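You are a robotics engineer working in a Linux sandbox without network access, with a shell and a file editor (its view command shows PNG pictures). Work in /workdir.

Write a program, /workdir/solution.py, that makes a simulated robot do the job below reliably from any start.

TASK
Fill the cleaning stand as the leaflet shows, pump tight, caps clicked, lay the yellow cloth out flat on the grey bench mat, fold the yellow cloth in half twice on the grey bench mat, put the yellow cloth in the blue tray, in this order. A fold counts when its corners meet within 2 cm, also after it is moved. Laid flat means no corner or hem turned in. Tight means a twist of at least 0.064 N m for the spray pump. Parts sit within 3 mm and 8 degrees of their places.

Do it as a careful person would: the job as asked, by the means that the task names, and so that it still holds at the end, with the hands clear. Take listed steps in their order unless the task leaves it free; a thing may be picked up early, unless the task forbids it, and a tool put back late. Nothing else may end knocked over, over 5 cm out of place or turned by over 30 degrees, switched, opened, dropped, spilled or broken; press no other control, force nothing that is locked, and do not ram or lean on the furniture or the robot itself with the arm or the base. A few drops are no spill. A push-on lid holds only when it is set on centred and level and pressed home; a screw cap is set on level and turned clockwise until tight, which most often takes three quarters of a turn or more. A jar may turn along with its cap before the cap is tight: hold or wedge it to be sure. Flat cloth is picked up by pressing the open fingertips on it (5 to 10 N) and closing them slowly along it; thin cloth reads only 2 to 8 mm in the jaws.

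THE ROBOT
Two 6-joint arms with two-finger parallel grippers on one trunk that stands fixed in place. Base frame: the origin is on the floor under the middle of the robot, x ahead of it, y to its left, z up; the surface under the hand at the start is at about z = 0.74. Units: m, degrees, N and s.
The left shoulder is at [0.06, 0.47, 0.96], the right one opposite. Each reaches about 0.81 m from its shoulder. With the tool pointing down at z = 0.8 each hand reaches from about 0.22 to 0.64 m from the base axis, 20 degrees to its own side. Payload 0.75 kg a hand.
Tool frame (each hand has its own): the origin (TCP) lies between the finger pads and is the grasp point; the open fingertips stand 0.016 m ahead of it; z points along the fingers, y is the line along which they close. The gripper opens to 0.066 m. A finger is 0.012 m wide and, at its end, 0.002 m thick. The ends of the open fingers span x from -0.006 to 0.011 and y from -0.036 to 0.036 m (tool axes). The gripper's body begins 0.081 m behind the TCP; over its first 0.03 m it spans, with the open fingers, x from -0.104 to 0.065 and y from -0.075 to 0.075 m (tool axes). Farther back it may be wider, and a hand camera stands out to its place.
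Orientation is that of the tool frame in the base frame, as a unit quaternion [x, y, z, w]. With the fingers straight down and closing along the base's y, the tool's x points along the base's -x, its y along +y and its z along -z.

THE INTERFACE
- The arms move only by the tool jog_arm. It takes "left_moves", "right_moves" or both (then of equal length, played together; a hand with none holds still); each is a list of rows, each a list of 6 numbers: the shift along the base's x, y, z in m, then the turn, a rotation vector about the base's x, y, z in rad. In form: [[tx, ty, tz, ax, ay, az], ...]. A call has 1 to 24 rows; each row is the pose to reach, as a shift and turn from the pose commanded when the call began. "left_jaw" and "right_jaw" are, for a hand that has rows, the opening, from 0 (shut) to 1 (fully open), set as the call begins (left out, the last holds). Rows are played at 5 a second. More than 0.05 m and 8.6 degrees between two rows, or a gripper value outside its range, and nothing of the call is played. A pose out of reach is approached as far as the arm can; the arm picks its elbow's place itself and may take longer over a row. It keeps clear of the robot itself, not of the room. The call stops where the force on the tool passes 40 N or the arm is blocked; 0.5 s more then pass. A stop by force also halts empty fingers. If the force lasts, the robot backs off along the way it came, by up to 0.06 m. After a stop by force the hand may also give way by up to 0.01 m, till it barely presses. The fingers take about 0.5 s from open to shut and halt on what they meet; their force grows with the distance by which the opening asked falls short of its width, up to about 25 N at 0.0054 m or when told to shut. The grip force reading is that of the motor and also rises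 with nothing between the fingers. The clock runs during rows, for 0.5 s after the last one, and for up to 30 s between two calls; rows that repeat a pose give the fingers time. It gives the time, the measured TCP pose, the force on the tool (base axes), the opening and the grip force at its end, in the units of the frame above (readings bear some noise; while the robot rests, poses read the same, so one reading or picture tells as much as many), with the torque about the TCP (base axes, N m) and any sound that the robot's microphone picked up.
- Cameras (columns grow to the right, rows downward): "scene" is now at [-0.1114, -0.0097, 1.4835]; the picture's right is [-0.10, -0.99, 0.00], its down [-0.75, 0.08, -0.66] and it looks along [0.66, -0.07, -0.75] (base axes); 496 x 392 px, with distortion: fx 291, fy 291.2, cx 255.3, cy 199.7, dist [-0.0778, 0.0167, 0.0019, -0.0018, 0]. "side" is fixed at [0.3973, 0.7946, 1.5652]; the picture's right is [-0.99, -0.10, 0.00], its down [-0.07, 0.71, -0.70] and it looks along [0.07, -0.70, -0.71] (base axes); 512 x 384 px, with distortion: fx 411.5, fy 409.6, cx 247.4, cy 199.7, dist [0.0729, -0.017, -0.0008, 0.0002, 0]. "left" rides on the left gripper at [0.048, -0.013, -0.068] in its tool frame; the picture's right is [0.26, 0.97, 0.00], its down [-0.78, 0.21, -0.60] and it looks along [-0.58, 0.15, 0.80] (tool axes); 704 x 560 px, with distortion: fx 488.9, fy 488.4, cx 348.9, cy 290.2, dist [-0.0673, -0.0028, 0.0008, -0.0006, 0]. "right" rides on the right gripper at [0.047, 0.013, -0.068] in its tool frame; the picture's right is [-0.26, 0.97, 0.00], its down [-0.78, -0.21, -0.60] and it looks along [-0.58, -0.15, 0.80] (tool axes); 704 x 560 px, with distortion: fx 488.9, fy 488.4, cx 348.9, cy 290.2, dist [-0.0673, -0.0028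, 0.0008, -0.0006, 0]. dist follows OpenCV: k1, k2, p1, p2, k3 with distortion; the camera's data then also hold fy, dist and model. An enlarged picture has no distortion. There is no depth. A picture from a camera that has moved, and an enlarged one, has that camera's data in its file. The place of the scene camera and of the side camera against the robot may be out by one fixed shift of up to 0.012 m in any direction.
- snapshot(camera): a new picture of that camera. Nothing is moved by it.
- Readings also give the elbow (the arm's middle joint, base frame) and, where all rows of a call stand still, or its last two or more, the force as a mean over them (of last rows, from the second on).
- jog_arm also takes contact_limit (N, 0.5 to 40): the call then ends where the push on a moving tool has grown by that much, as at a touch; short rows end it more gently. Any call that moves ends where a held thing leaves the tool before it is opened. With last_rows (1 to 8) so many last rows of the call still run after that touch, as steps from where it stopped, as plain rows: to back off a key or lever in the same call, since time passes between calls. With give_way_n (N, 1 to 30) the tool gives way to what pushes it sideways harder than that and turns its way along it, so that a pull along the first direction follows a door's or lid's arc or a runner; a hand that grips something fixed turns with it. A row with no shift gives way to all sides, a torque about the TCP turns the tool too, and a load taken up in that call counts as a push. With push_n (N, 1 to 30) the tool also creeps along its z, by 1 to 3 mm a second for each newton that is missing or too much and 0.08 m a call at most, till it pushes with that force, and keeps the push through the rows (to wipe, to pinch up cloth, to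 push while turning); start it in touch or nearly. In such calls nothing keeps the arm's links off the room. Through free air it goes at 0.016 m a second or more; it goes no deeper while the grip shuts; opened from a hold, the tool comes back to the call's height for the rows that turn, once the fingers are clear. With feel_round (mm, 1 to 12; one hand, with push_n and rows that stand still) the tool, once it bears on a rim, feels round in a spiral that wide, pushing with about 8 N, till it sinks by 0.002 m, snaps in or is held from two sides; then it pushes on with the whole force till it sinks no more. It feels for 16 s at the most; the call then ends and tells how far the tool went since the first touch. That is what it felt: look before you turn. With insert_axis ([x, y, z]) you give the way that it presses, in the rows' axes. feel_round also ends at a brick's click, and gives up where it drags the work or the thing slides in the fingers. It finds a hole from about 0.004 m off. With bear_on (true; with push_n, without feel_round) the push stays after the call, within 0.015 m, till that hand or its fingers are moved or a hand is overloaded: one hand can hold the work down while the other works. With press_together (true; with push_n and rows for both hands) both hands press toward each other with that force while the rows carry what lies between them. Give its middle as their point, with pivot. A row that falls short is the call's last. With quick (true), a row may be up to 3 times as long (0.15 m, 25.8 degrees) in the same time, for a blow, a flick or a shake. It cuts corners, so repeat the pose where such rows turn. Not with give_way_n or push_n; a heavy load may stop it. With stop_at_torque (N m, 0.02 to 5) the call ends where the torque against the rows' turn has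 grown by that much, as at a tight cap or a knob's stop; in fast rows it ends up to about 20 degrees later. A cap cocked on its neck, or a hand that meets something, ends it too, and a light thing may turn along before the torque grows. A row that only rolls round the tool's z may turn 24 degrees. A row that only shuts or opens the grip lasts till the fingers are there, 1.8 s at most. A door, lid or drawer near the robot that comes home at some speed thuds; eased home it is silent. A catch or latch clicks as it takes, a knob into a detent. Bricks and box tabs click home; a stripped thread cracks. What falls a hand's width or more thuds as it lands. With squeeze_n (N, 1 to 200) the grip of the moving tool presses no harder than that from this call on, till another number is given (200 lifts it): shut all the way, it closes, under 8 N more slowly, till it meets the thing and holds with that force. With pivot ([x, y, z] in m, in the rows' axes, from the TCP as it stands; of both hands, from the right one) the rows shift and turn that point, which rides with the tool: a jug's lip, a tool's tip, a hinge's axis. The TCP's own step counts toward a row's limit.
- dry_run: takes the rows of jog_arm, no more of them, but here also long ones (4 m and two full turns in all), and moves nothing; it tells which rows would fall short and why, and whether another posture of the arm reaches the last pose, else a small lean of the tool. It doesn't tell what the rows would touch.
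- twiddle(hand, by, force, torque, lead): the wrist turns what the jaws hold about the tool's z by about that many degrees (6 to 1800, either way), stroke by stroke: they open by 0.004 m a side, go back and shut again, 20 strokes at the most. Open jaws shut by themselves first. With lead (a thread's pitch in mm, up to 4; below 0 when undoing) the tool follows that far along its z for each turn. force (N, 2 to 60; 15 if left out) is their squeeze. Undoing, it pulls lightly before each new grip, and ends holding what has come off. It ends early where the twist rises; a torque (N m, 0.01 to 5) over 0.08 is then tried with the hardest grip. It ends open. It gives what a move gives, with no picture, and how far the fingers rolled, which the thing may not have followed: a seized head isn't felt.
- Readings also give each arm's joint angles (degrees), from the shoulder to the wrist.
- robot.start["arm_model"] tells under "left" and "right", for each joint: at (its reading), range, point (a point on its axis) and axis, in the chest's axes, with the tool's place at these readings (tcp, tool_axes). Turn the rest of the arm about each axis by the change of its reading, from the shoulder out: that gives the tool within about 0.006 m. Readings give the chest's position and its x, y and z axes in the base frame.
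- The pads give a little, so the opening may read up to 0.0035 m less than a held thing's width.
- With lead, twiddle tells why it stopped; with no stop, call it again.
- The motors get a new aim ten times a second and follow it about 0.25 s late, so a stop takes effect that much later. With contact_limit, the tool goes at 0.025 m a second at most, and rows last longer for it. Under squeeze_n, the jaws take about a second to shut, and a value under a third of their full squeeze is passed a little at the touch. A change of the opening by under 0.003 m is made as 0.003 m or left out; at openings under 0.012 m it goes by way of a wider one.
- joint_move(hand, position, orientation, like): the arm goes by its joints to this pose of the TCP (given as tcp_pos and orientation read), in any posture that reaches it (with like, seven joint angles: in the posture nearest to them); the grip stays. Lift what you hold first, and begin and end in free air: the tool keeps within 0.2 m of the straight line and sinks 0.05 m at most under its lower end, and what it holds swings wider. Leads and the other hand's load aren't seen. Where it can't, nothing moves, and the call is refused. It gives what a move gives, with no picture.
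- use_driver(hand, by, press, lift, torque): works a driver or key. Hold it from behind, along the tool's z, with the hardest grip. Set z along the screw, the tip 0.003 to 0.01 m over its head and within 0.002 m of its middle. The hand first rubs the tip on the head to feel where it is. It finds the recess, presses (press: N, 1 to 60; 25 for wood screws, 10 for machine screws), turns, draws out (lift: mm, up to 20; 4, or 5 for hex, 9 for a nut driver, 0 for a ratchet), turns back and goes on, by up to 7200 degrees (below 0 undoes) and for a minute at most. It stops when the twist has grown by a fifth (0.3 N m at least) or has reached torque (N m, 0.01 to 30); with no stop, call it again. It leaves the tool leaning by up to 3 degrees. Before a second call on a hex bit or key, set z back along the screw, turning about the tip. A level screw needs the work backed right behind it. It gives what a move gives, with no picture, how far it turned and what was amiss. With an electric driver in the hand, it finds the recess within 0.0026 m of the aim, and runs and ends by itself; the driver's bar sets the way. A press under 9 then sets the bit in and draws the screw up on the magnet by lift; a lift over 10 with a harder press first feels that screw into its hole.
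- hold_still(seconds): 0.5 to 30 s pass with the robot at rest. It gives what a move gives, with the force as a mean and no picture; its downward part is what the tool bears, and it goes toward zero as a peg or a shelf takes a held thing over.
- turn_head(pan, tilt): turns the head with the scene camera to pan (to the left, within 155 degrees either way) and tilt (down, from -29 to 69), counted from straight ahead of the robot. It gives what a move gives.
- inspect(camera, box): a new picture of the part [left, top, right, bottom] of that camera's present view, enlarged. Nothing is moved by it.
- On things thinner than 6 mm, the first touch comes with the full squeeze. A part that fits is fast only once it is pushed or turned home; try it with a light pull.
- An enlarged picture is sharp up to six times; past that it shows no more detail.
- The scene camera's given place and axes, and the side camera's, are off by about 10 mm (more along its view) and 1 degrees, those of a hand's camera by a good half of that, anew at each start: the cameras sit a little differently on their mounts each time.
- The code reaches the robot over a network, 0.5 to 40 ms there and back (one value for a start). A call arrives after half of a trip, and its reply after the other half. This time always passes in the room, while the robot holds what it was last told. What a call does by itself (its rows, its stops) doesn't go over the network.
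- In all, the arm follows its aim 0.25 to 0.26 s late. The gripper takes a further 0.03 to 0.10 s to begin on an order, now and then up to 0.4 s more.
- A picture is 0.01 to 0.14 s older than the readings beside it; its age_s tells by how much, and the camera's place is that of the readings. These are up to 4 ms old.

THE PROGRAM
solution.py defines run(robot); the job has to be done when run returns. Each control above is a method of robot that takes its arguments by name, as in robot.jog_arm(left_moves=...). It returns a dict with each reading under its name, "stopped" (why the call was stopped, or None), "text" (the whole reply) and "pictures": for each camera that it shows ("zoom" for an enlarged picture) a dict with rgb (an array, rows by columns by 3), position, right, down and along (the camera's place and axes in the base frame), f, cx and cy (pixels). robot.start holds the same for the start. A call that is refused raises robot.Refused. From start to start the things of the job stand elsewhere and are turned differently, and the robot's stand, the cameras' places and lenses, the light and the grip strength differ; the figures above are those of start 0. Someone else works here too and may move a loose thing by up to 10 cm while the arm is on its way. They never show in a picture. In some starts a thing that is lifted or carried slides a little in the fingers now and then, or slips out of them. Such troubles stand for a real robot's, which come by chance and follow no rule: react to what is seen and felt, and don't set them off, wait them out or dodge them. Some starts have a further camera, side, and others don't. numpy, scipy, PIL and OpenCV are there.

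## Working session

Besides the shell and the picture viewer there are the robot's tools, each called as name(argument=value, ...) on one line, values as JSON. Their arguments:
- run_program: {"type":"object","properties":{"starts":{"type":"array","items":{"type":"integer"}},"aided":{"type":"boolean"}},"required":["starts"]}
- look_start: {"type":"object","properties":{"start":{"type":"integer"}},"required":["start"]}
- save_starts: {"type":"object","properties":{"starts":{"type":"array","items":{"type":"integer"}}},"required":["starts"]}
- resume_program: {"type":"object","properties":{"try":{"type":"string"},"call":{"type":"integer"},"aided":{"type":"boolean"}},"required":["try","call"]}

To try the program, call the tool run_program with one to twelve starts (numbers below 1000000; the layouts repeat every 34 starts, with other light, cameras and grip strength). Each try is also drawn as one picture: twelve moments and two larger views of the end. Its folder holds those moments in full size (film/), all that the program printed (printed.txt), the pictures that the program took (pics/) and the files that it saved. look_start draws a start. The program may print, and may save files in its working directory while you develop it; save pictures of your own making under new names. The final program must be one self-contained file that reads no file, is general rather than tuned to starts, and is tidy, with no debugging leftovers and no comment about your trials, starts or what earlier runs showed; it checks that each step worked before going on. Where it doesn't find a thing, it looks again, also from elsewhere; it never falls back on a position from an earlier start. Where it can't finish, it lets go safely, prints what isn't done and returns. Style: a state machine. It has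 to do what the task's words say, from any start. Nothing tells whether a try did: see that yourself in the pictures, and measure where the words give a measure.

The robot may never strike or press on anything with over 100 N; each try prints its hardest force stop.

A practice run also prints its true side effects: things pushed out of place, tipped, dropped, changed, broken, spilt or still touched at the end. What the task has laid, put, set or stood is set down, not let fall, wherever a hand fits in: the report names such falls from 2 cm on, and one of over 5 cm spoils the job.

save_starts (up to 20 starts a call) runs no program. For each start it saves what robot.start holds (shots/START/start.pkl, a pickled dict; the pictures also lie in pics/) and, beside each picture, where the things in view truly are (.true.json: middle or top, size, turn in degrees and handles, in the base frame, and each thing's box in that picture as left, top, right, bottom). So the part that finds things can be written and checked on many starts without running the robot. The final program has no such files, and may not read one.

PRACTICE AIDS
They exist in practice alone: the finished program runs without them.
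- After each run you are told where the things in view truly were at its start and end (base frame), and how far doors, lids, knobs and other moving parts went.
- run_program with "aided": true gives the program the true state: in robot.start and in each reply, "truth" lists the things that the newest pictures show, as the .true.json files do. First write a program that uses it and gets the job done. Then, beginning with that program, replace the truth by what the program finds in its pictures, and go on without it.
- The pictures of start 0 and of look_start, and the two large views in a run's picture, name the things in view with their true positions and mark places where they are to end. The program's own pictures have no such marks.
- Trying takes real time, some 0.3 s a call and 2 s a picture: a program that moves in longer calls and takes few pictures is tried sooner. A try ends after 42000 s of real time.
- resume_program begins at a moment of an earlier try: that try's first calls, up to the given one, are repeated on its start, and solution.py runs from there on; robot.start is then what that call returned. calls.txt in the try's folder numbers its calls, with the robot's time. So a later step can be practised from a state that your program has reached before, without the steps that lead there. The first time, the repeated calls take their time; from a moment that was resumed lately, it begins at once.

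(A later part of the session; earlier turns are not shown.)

View /tmp/m.png

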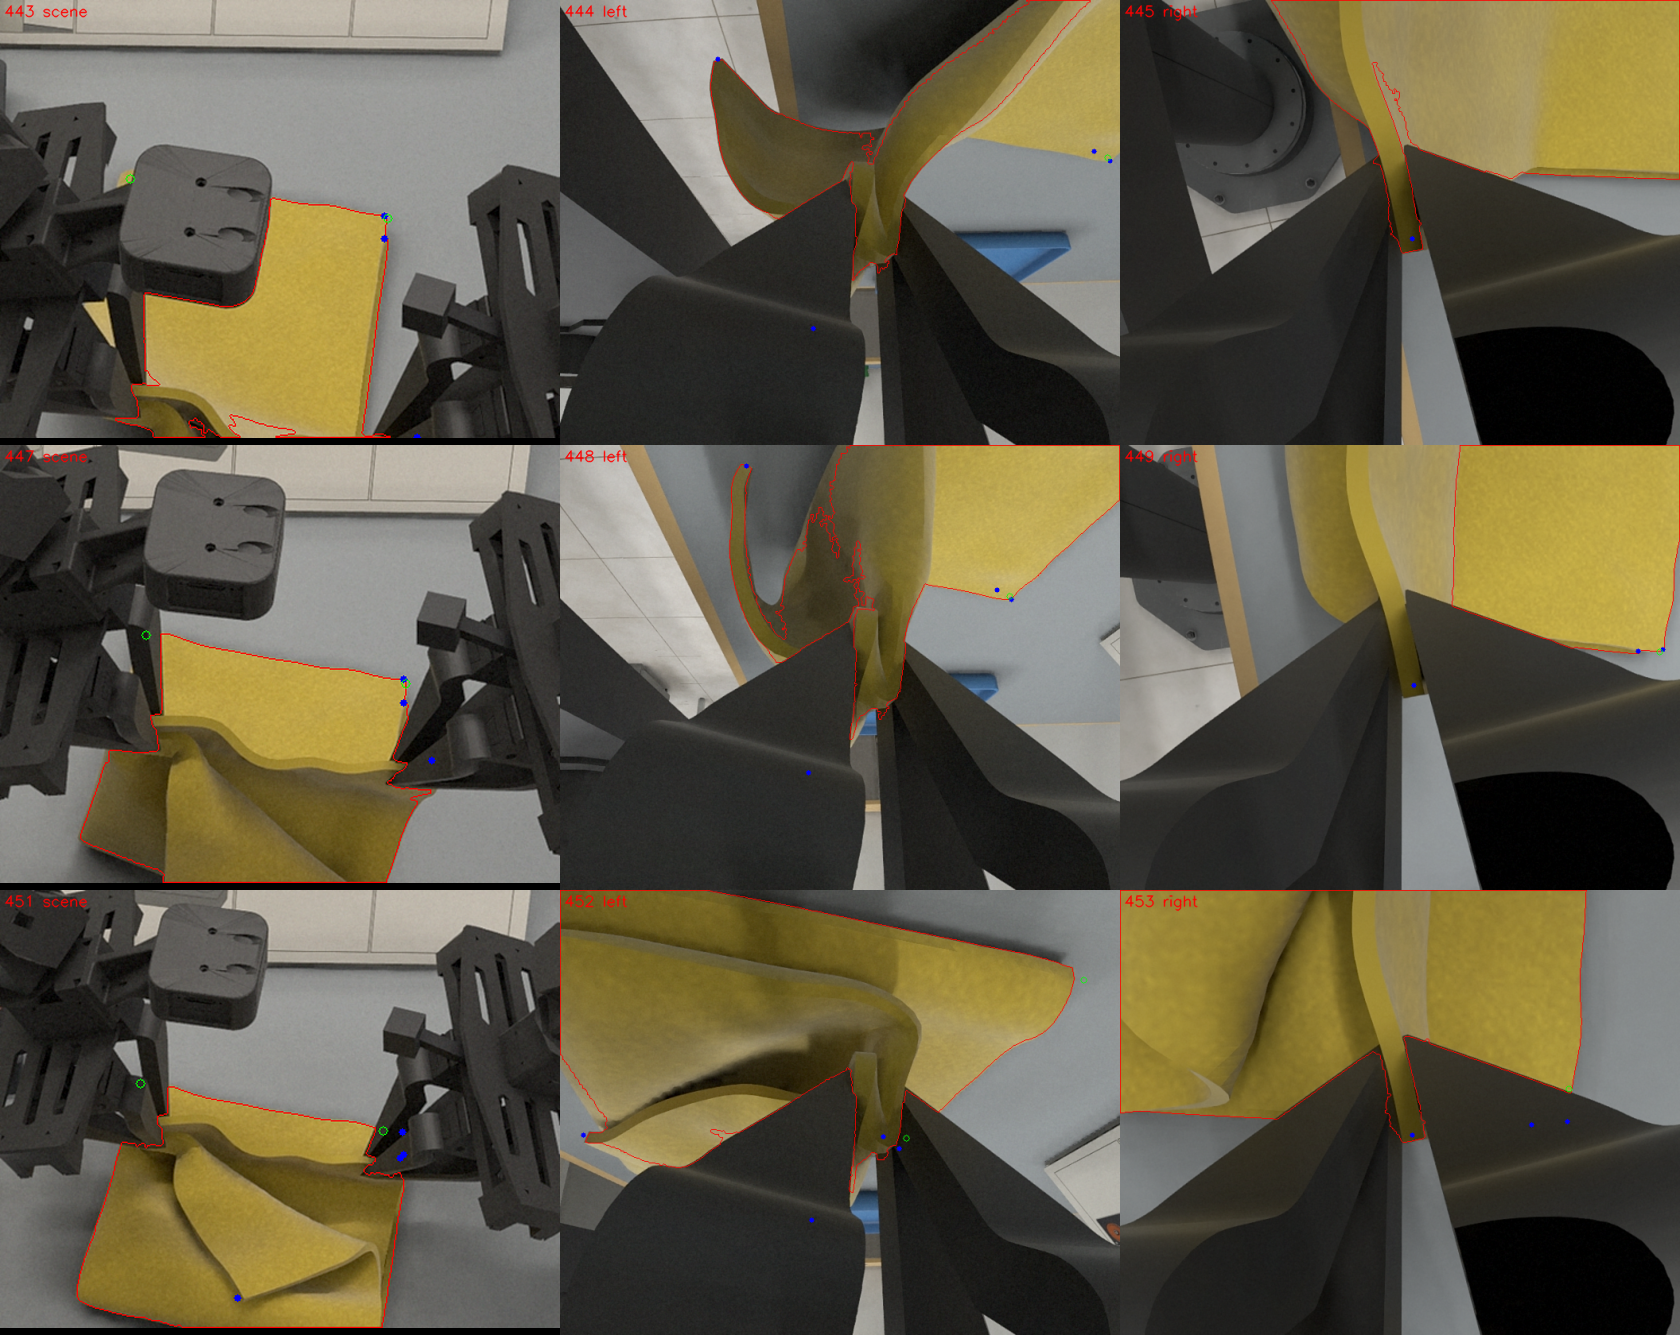

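```bash
cd /workdir/dev; for d in ../runs/01[3-7]_start*; do awk -v d=${d##*/} '/FOLD 2/{p=1} p&&/press|pinched|flaps|swept/{l=$0; gsub(/np.float64|array|[\047(),]/,"",l); gsub(/ +/," ",l); if(l~/pinched/){print d, prev; print d, l}; if(l~/flaps/){print d,l; p=0}; prev=l}' <(tr -d '\n' < $d/notes.txt | sed 's/\(\[[0-9]* [0-9]*s\]\)/\n\1/g') ; done | sed 's/\([0-9]\.[0-9][0-9][0-9][0-9]\)[0-9]*/\1/g' | cut -c1-190 | head -50
```

```text
015_start34 [325 422s] press [left [-0.16 -0.06 1.71] [-1.5 2.1 10.8] right [-0.8 -0.18 0.4 ] [-4.7 -4.1 12. ]]
015_start34 [328 427s] pinched [left [ 0.24 -0.42 0.89] 0.0109 right [2.13 0.9 0.62] 0.0077]
015_start34 [330 428s] flaps {left: 34.5160 15.9356 10.6 right: 34.0626 -16.0542 6.4}
015_start37 [365 484s] press [left [-0.14 -1.31 -1.33] [-2.9 7.4 9.2]]
015_start37 [368 491s] pinched [left [-0.08 -2.32 -2.05] 0.0061 right [ 0.14 0.36 -1.11] 0.0061]
015_start37 [370 493s] flaps {left: 33.7483 22.7042 3.4 right: 34.2072 -21.9496 4.8999}
015_start39 [386 528s] press [left [ 0.87 -0.09 1.89] [ 0.7 1.4 12.6] right [-1.1 0.65 1.45] [-8. -8.4 14.5]]
015_start39 [389 536s] pinched [left [ 2.53 -0.82 2.7 ] 0.0101 right [1.86 3.27 2.82] 0.0073]
015_start39 [393 540s] flaps {left: 35.3157 16.0135 7.8 right: 32.8773 -22.0977 7.0}
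015_start44 [966 1346s] press [left [ 0.31 1.73 -0.21] [-3.4 11.2 11.5] right [-1.58 0.21 1.59] [-6.8 -9.7 17.5]]
015_start44 [969 1354s] pinched [left [ 2.78 -0.03 1.34] 0.0077 right [-0.58 0.89 1.34] 0.0086]
015_start44 [973 1356s] flaps {left: 34.8393 14.2378 7.0 right: 33.3096 -16.4624 8.6}
015_start48 [426 588s] press [left [ 0.14 -2.16 1.5 ] [-5.1 7.2 7.3] right [-0.08 0.11 0.4 ] [ 0. -2.5 9.7]]
015_start48 [429 596s] pinched [left [ 2.29 -3.6 3.47] 0.009 right [-0.44 2.23 1.11] 0.0072]
015_start48 [433 600s] flaps {left: 33.7153 23.7064 6.3 right: 34.1606 -21.7147 4.5}
015_start56 [441 594s] press [left [0.51 1.17 0.2 ] [-2.3 7.3 4.5] right [-0.89 -0.23 0.98] [-4.7 -7.4 13.2]]
015_start56 [444 601s] pinched [left [ 0.88 -0.44 0.28] 0.0094 right [0.79 1.48 1.32] 0.0066]
015_start56 [448 604s] flaps {left: 35.2947 14.7513 9.4 right: 33.7759 -15.9159 4.5}
015_start65 [281 393s] press [left [-1.79 0.1 -0.3 ] [-3.7 6.9 8. ] right [ 1.19 1.74 -0.24] [-4.3 -4.4 6.3]]
015_start65 [284 397s] pinched [left [ 0.33 0.01 -0.61] 0.0042 right [2.38 3.18 0.48] 0.0042]
015_start65 [286 398s] flaps {left: 32.7705 16.1994 4.0 right: 34.8923 -23.4173 4.1000}
016_start35 [318 431s] press [left [1.28 1.47 0.79] [ 0.5 2.1 12.4] right [ 1.64 -0.4 1.19] [-2.2 -4.9 11.8]]
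016_start35 [321 440s] pinched [left [ 1.96 -0.43 0.36] 0.0064 right [ 0.64 -0.14 -0.55] 0.0044]
016_start35 [322 441s] flaps {left: 36.1788 14.5081 6.0 right: 36.6794 -15.5638 2.4}
016_start40 [409 583s] press [right [-1.37 -0.38 -1.61] [-5.4 -7. 13.8]]
016_start40 [412 592s] pinched [left [ 1.35 0.13 -0.26] 0.0072 right [-2.84 -0.19 -2.91] 0.0029]
016_start40 [415 595s] flaps {left: 34.4777 14.5738 7.0 right: 33.3945 -15.8520 2.7}
016_start46 [395 565s] press [left [-0.75 0.84 0.01] [-2.4 3.6 10.7] right [ 0.23 -0.64 -0.4 ] [-0.2 -2.8 9. ]]
016_start46 [398 578s] pinched [left [ 1.24 0.3 -0.43] 0.0104 right [ 0.45 -1.51 -1.86] 0.0041]
016_start46 [399 579s] flaps {left: 33.8882 15.1759 10.0 right: 34.2119 -20.8347 3.7}
016_start55 [338 444s] press [left [0.29 0.23 0.17] [-2.7 3.3 6.8] right [-0.53 0.22 -0.29] [-1.2 2.7 13.6]]
016_start55 [341 447s] pinched [left [ 1.26 -0.47 0.31] 0.005 right [2.49 0. 1.26] 0.0029]
016_start55 [342 449s] flaps {left: 34.2961 21.0077 5.0 right: 34.1896 -16.2758 2.4}
016_start55 [536 730s] press [left [-0.1 -0.34 -0.18] [ 0.3 -0.3 8.7] right [-0.67 -0.07 0.88] [-5.8 -9. 13.8]]
016_start55 [539 738s] pinched [left [ 1.22 0.32 -0.62] 0.0084 right [-1.99 1.12 -0.69] 0.0072]
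016_start55 [540 739s] flaps {left: 34.4483 16.3588 8.4 right: 34.0099 -16.0548 1.7}
016_start57 [388 518s] press [left [-1.11 2.21 0.3 ] [-7.4 14.9 14.8] right [0.95 0.25 1.17] [-2.6 -0.7 6.1]]
016_start57 [391 522s] pinched [left [0.98 0.3 0.21] 0.011 right [-0.93 -0.66 -0.47] 0.003]
016_start57 [392 523s] flaps {left: 33.7497 13.6329 10.6 right: 35.3873 -15.8474 2.7}
016_start57 [584 786s] press [left [-1.24 1.4 0.59] [-3.5 6.1 13.2] right [0.5 0.01 1.22] [ 1.2 -4.4 12.6]]
016_start57 [587 798s] pinched [left [2.63 0.67 0.58] 0.0072 right [-2.96 1.6 -0.37] 0.0038]
016_start57 [588 800s] flaps {left: 33.4164 14.6983 7.2 right: 34.9349 -15.8190 3.4}
016_start61 [370 505s] press [left [ 0.34 -0.48 0.02] [ 0.5 -2.3 9. ] right [ 0.83 -0.85 0.82] [-2.5 -5.1 11. ]]
016_start61 [373 514s] pinched [left [ 2.34 -0.77 0.53] 0.0074 right [0.79 1.25 0.48] 0.0042]
016_start61 [376 517s] flaps {left: 35.0656 16.7296 7.2 right: 35.4483 -15.0295 4.2}
016_start61 [534 729s] press [left [ 0.37 0.76 -0.7 ] [ 1.2 -3.2 12.1] right [-0.24 0.94 1.11] [-3.4 -2.4 11. ]]
016_start61 [537 738s] pinched [left [ 2.85 -1.1 0.77] 0.0086 right [-1.91 1.39 0.77] 0.007]
016_start61 [540 741s] flaps {left: 35.1180 15.0743 8.2000 right: 34.7789 -17.0425 4.3}
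016_start67 [319 462s] press [left [-0.64 1.95 0.06] [-1.4 3.4 15.1] right [-0.1 0.39 0.45] [-1.4 -2.5 9.2]]
016_start67 [322 471s] pinched [left [ 1.07 0.64 -0.36] 0.0105 right [-0.95 -0.26 -1.34] 0.0066]
```

```bash
cd /workdir/dev; cat > t_y.py <<'EOF'
from t_ev import *
for r in folds('017'):
    if r['layers']!=2: continue
    R=Run(r['dir']); c0=r['corners']['C']; seen=r['corners']['data'][1]
    o=np.argsort(length((c0-seen)[:,:2])); O,I=sorted(o[:2],key=lambda i:c0[i,2]); n1=r['taken']['n']
    print(r['dir'],'seen-O',(seen-c0[O])[:2]*1e3)
    for n in range(r['corners']['n']+2,n1+2):
        C=np.array(R.T[n]['yellow cloth']['own_corners']); T=R.tool(n,'right'); tip=(T*TIP).p; w=R.w[n]['right']; y=T.R[:,1]*np.sign(T.R[0,1])
        print('  ',n,'w %.0f'%(w*1e3),'outer',(tip-y*w/2-at_height(c0[O],TABLE))*1e3,'inner',(tip+y*w/2-at_height(c0[O],TABLE))*1e3,'O',(C[O]-at_height(c0[O],TABLE))*1e3,'I',(C[I]-at_height(c0[O],TABLE))*1e3,'Fz',R.L[n][1].get('right_contact_force',[0]*3)[2], 'x',T.R[:,0].round(1).tolist() if n==n1 else '')
EOF
python3 t_y.py; cat ../parts/p20_body.py | sed -n 1,45p
```

```text
017_start102 seen-O [ 5. -4.]
   352 w 43 outer [-3. 12. 22.] inner [39. 12. 29.] O [0. 0. 5.] I [12. -6.  9.] Fz 4.9 x 
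   353 w 42 outer [-2. 13.  4.] inner [40. 14. 11.] O [3. 0. 3.] I [16. -6.  8.] Fz 5.6 x 
   354 w 43 outer [-2. 13.  3.] inner [40. 13. 10.] O [3. 0. 3.] I [16. -6.  8.] Fz 6.5 x 
   355 w 28 outer [ 5. 13.  4.] inner [33. 13.  9.] O [0. 0. 3.] I [ 8. -5.  8.] Fz 4.8 x 
   356 w 12 outer [14. 14.  6.] inner [26. 14.  8.] O [9. 3. 9.] I [12. -1. 19.] Fz 7.9 x 
   357 w 6 outer [18. 14.  7.] inner [24. 14.  8.] O [11.  4. 10.] I [13. -1. 19.] Fz 4.3 x 
   358 w 4 outer [16. 14. 41.] inner [20. 14. 41.] O [ 9.  3. 44.] I [10. -1. 53.] Fz -8.4 x [-0.1, 0.9, 0.4]
   359 w 4 outer [  6.  19. 121.] inner [ 10.  19. 121.] O [  0.   8. 124.] I [  0.   4. 133.] Fz -8.5 x 
017_start192 seen-O [ 4. -2.]
   483 w 43 outer [-1. 10. 22.] inner [40. 18. 29.] O [0. 0. 3.] I [13. -4. 14.] Fz 4.7 x 
   484 w 43 outer [-3.  8.  4.] inner [38. 17. 11.] O [ 0. -1.  3.] I [12. -5.  9.] Fz 13.3 x 
   485 w 44 outer [-3.  8.  4.] inner [39. 17. 11.] O [ 0. -1.  3.] I [12. -5.  9.] Fz 22.1 x 
   486 w 37 outer [1. 9. 4.] inner [36. 17. 10.] O [ 1. -1.  3.] I [10. -6. 10.] Fz 0.4 x 
   487 w 14 outer [12. 12.  6.] inner [25. 15.  9.] O [9. 6. 9.] I [17. -6. 21.] Fz 2.2 x 
   488 w 7 outer [14. 13.  8.] inner [21. 15.  9.] O [11.  7. 10.] I [16. -5. 21.] Fz 4.3 x 
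   489 w 5 outer [13. 12. 40.] inner [18. 13. 40.] O [10.  6. 42.] I [14. -7. 53.] Fz -7.5 x 
   490 w 5 outer [14. 12. 41.] inner [18. 13. 42.] O [10.  6. 43.] I [14. -6. 54.] Fz -6.7 x 
   491 w 5 outer [12. 12. 55.] inner [17. 13. 56.] O [ 9.  5. 57.] I [13. -7. 68.] Fz -8.8 x [-0.3, 0.9, 0.4]
   492 w 5 outer [ 22.  17. 120.] inner [ 27.  18. 121.] O [ 19.  10. 122.] I [ 22.  -2. 133.] Fz -9.3 x 
017_start78 seen-O [ -3. -11.]
   435 w 43 outer [-9.  1. 22.] inner [34.  3. 29.] O [0. 0. 3.] I [ 10. -12.  15.] Fz 3.4 x 
   436 w 43 outer [-9.  0.  3.] inner [33.  2. 10.] O [1. 0. 3.] I [ 13. -15.  10.] Fz 7.1 x 
   437 w 43 outer [-9.  0.  3.] inner [34.  2. 10.] O [1. 0. 3.] I [ 13. -15.  10.] Fz 8.2 x 
   438 w 28 outer [-1.  1.  3.] inner [27.  2.  8.] O [2. 1. 3.] I [  6. -13.  10.] Fz 7.8 x 
   439 w 12 outer [7. 2. 6.] inner [20.  3.  7.] O [1. 7. 2.] I [  9. -13.  17.] Fz 7.3 x 
   440 w 3 outer [13.  3.  7.] inner [15.  3.  7.] O [-1.  4.  3.] I [ 13. -11.  20.] Fz 6.9 x 
   441 w 3 outer [13.  2. 41.] inner [15.  2. 41.] O [-17.  20.   3.] I [ 13. -12.  54.] Fz -7.0 x [-0.1, 0.9, 0.4]
   442 w 3 outer [ -1.  14. 120.] inner [  1.  14. 121.] O [-33.  92.  43.] I [ -1.   0. 133.] Fz -9.5 x 
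017_start83 seen-O [-2. -2.]
   363 w 43 outer [-9.  9. 23.] inner [32. 18. 30.] O [0. 0. 3.] I [ 8. -2. 10.] Fz 5.4 x 
   364 w 43 outer [-9. 11.  5.] inner [32. 20. 12.] O [3. 1. 3.] I [11. -1. 10.] Fz 6.4 x 
   365 w 43 outer [-9. 11.  4.] inner [33. 20. 11.] O [3. 1. 3.] I [11. -1. 10.] Fz 5.2 x 
   366 w 42 outer [-8. 11.  3.] inner [32. 20. 10.] O [3. 1. 3.] I [11. -1. 10.] Fz 5.8 x 
   367 w 28 outer [-1. 13.  4.] inner [26. 19.  8.] O [4. 3. 3.] I [ 5. -1. 12.] Fz 7.3 x 
   368 w 12 outer [ 8. 14.  5.] inner [19. 17.  7.] O [12.  4.  4.] I [10.  3. 23.] Fz 7.5 x 
   369 w 6 outer [12. 17.  7.] inner [18. 18.  8.] O [16.  6.  6.] I [14.  6. 28.] Fz 7.8 x 
   370 w 4 outer [ 8. 12. 37.] inner [12. 13. 38.] O [12.  1. 36.] I [ 9.  1. 58.] Fz -8.2 x 
   371 w 4 outer [ 7. 12. 38.] inner [11. 13. 39.] O [12.  2. 37.] I [ 9.  1. 59.] Fz -7.0 x 
   372 w 4 outer [ 7. 13. 54.] inner [11. 14. 54.] O [11.  3. 52.] I [ 8.  2. 75.] Fz -8.1 x [-0.3, 0.8, 0.5]
   373 w 4 outer [ 10.  17. 121.] inner [ 14.  18. 122.] O [ 14.   7. 120.] I [ 11.   6. 142.] Fz -8.5 x 
# ---------------------------------------------------------------- the gripper's bulk

FINGER_SECTIONS = np.array([[16.3, -2, 9, 2], [-10, -11.5, 13, 14.5], [-45, -24, 19, 26], [-77, -22, 18, 22]]) * MM
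GRIPPER_BOXES = np.array([[[-28, 28], [-75, 75], [-108, -77]], [[-108, -28], [-22, 22], [-135, -98]],
                          [[28, 66], [-27, 27], [-92, -67]], [[-38, 38], [-38, 38], [-228, -108]]]) * MM
FINGERTIP = np.array([0.0035, 0.0, 0.016])


def finger_pieces(width):
    """Both fingers as lists of eight corners, in the tool's axes."""
    return [np.array([[x, side * (width / 2 + y), z] for z, *xs, thick in FINGER_SECTIONS[k:k + 2]
                      for x in xs for y in (0, thick)]) for k in range(3) for side in (-1, 1)]


def body_pieces():
    return [np.array(list(itertools.product(*box))) for box in GRIPPER_BOXES]


def skin(corners, spacing):
    """Points all over the surface of a piece with eight corners."""
    cube = corners.reshape(2, 2, 2, 3)
    shares = [np.linspace(0, 1, int(length(np.diff(cube, axis=k)).max() / spacing) + 2) for k in range(3)]
    grid = np.stack(np.meshgrid(*shares, indexing="ij"), -1).reshape(-1, 3)
    grid = grid[((grid == 0) | (grid == 1)).any(1)]
    weights = np.stack([1 - grid, grid], -1)
    return np.einsum("ni,nj,nk,ijkc->nc", weights[:, 0], weights[:, 1], weights[:, 2], cube)


BODY_SKIN = np.concatenate([skin(piece, 0.02) for piece in body_pieces()])
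FINGER_SKIN = np.concatenate([skin(piece, 0.007 + 0.002 * k) for k, piece in enumerate(finger_pieces(0.002))])


def finger_skin(width):
    return FINGER_SKIN + np.outer(np.sign(FINGER_SKIN[:, 1]), [0, width / 2 - 0.001, 0])


def link_piece(start, end, radius):
    first, second = across(unit(end - start))
    return np.array([p + radius * (a * first + b * second) for p in (start, end) for a in (-1, 1) for b in (-1, 1)])


FOREARM_SKIN = skin(link_piece(np.zeros(3), UP * FOREARM, 0.034), 0.05)


def arm_pieces(hand, q, width):
```

```bash
cd /workdir; ls; ls runs | tail -30; wc -l parts/*
```

```text
dev
out
parts
parts_013
parts_014
parts_015
parts_016
parts_017
parts_020
pics
runs
shots
solution.py
start0
015_start65
016_start35
016_start40
016_start46
016_start55
016_start57
016_start61
016_start67
016_start73
016_start74
017_start102
017_start141
017_start192
017_start62
017_start76
017_start78
017_start80
017_start83
017_start93
018_start141
019_start141
020_start101
020_start110
020_start139
020_start148
020_start161
020_start175
020_start50
020_start66
020_start96
   210 parts/p00_base.py
    66 parts/p10_kin.py
    80 parts/p20_body.py
   171 parts/p30_calib.py
    61 parts/p31_fingers.py
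   201 parts/p40_arm.py
   258 parts/p50_shapes.py
   151 parts/p55_things.py
   192 parts/p60_see.py
   203 parts/p65_bench.py
   142 parts/p70_plan.py
    41 parts/p72_mover.py
   367 parts/p75_stand.py
   120 parts/p80_outline.py
   565 parts/p85_cloth.py
   204 parts/p90_job.py
  3032 total
```

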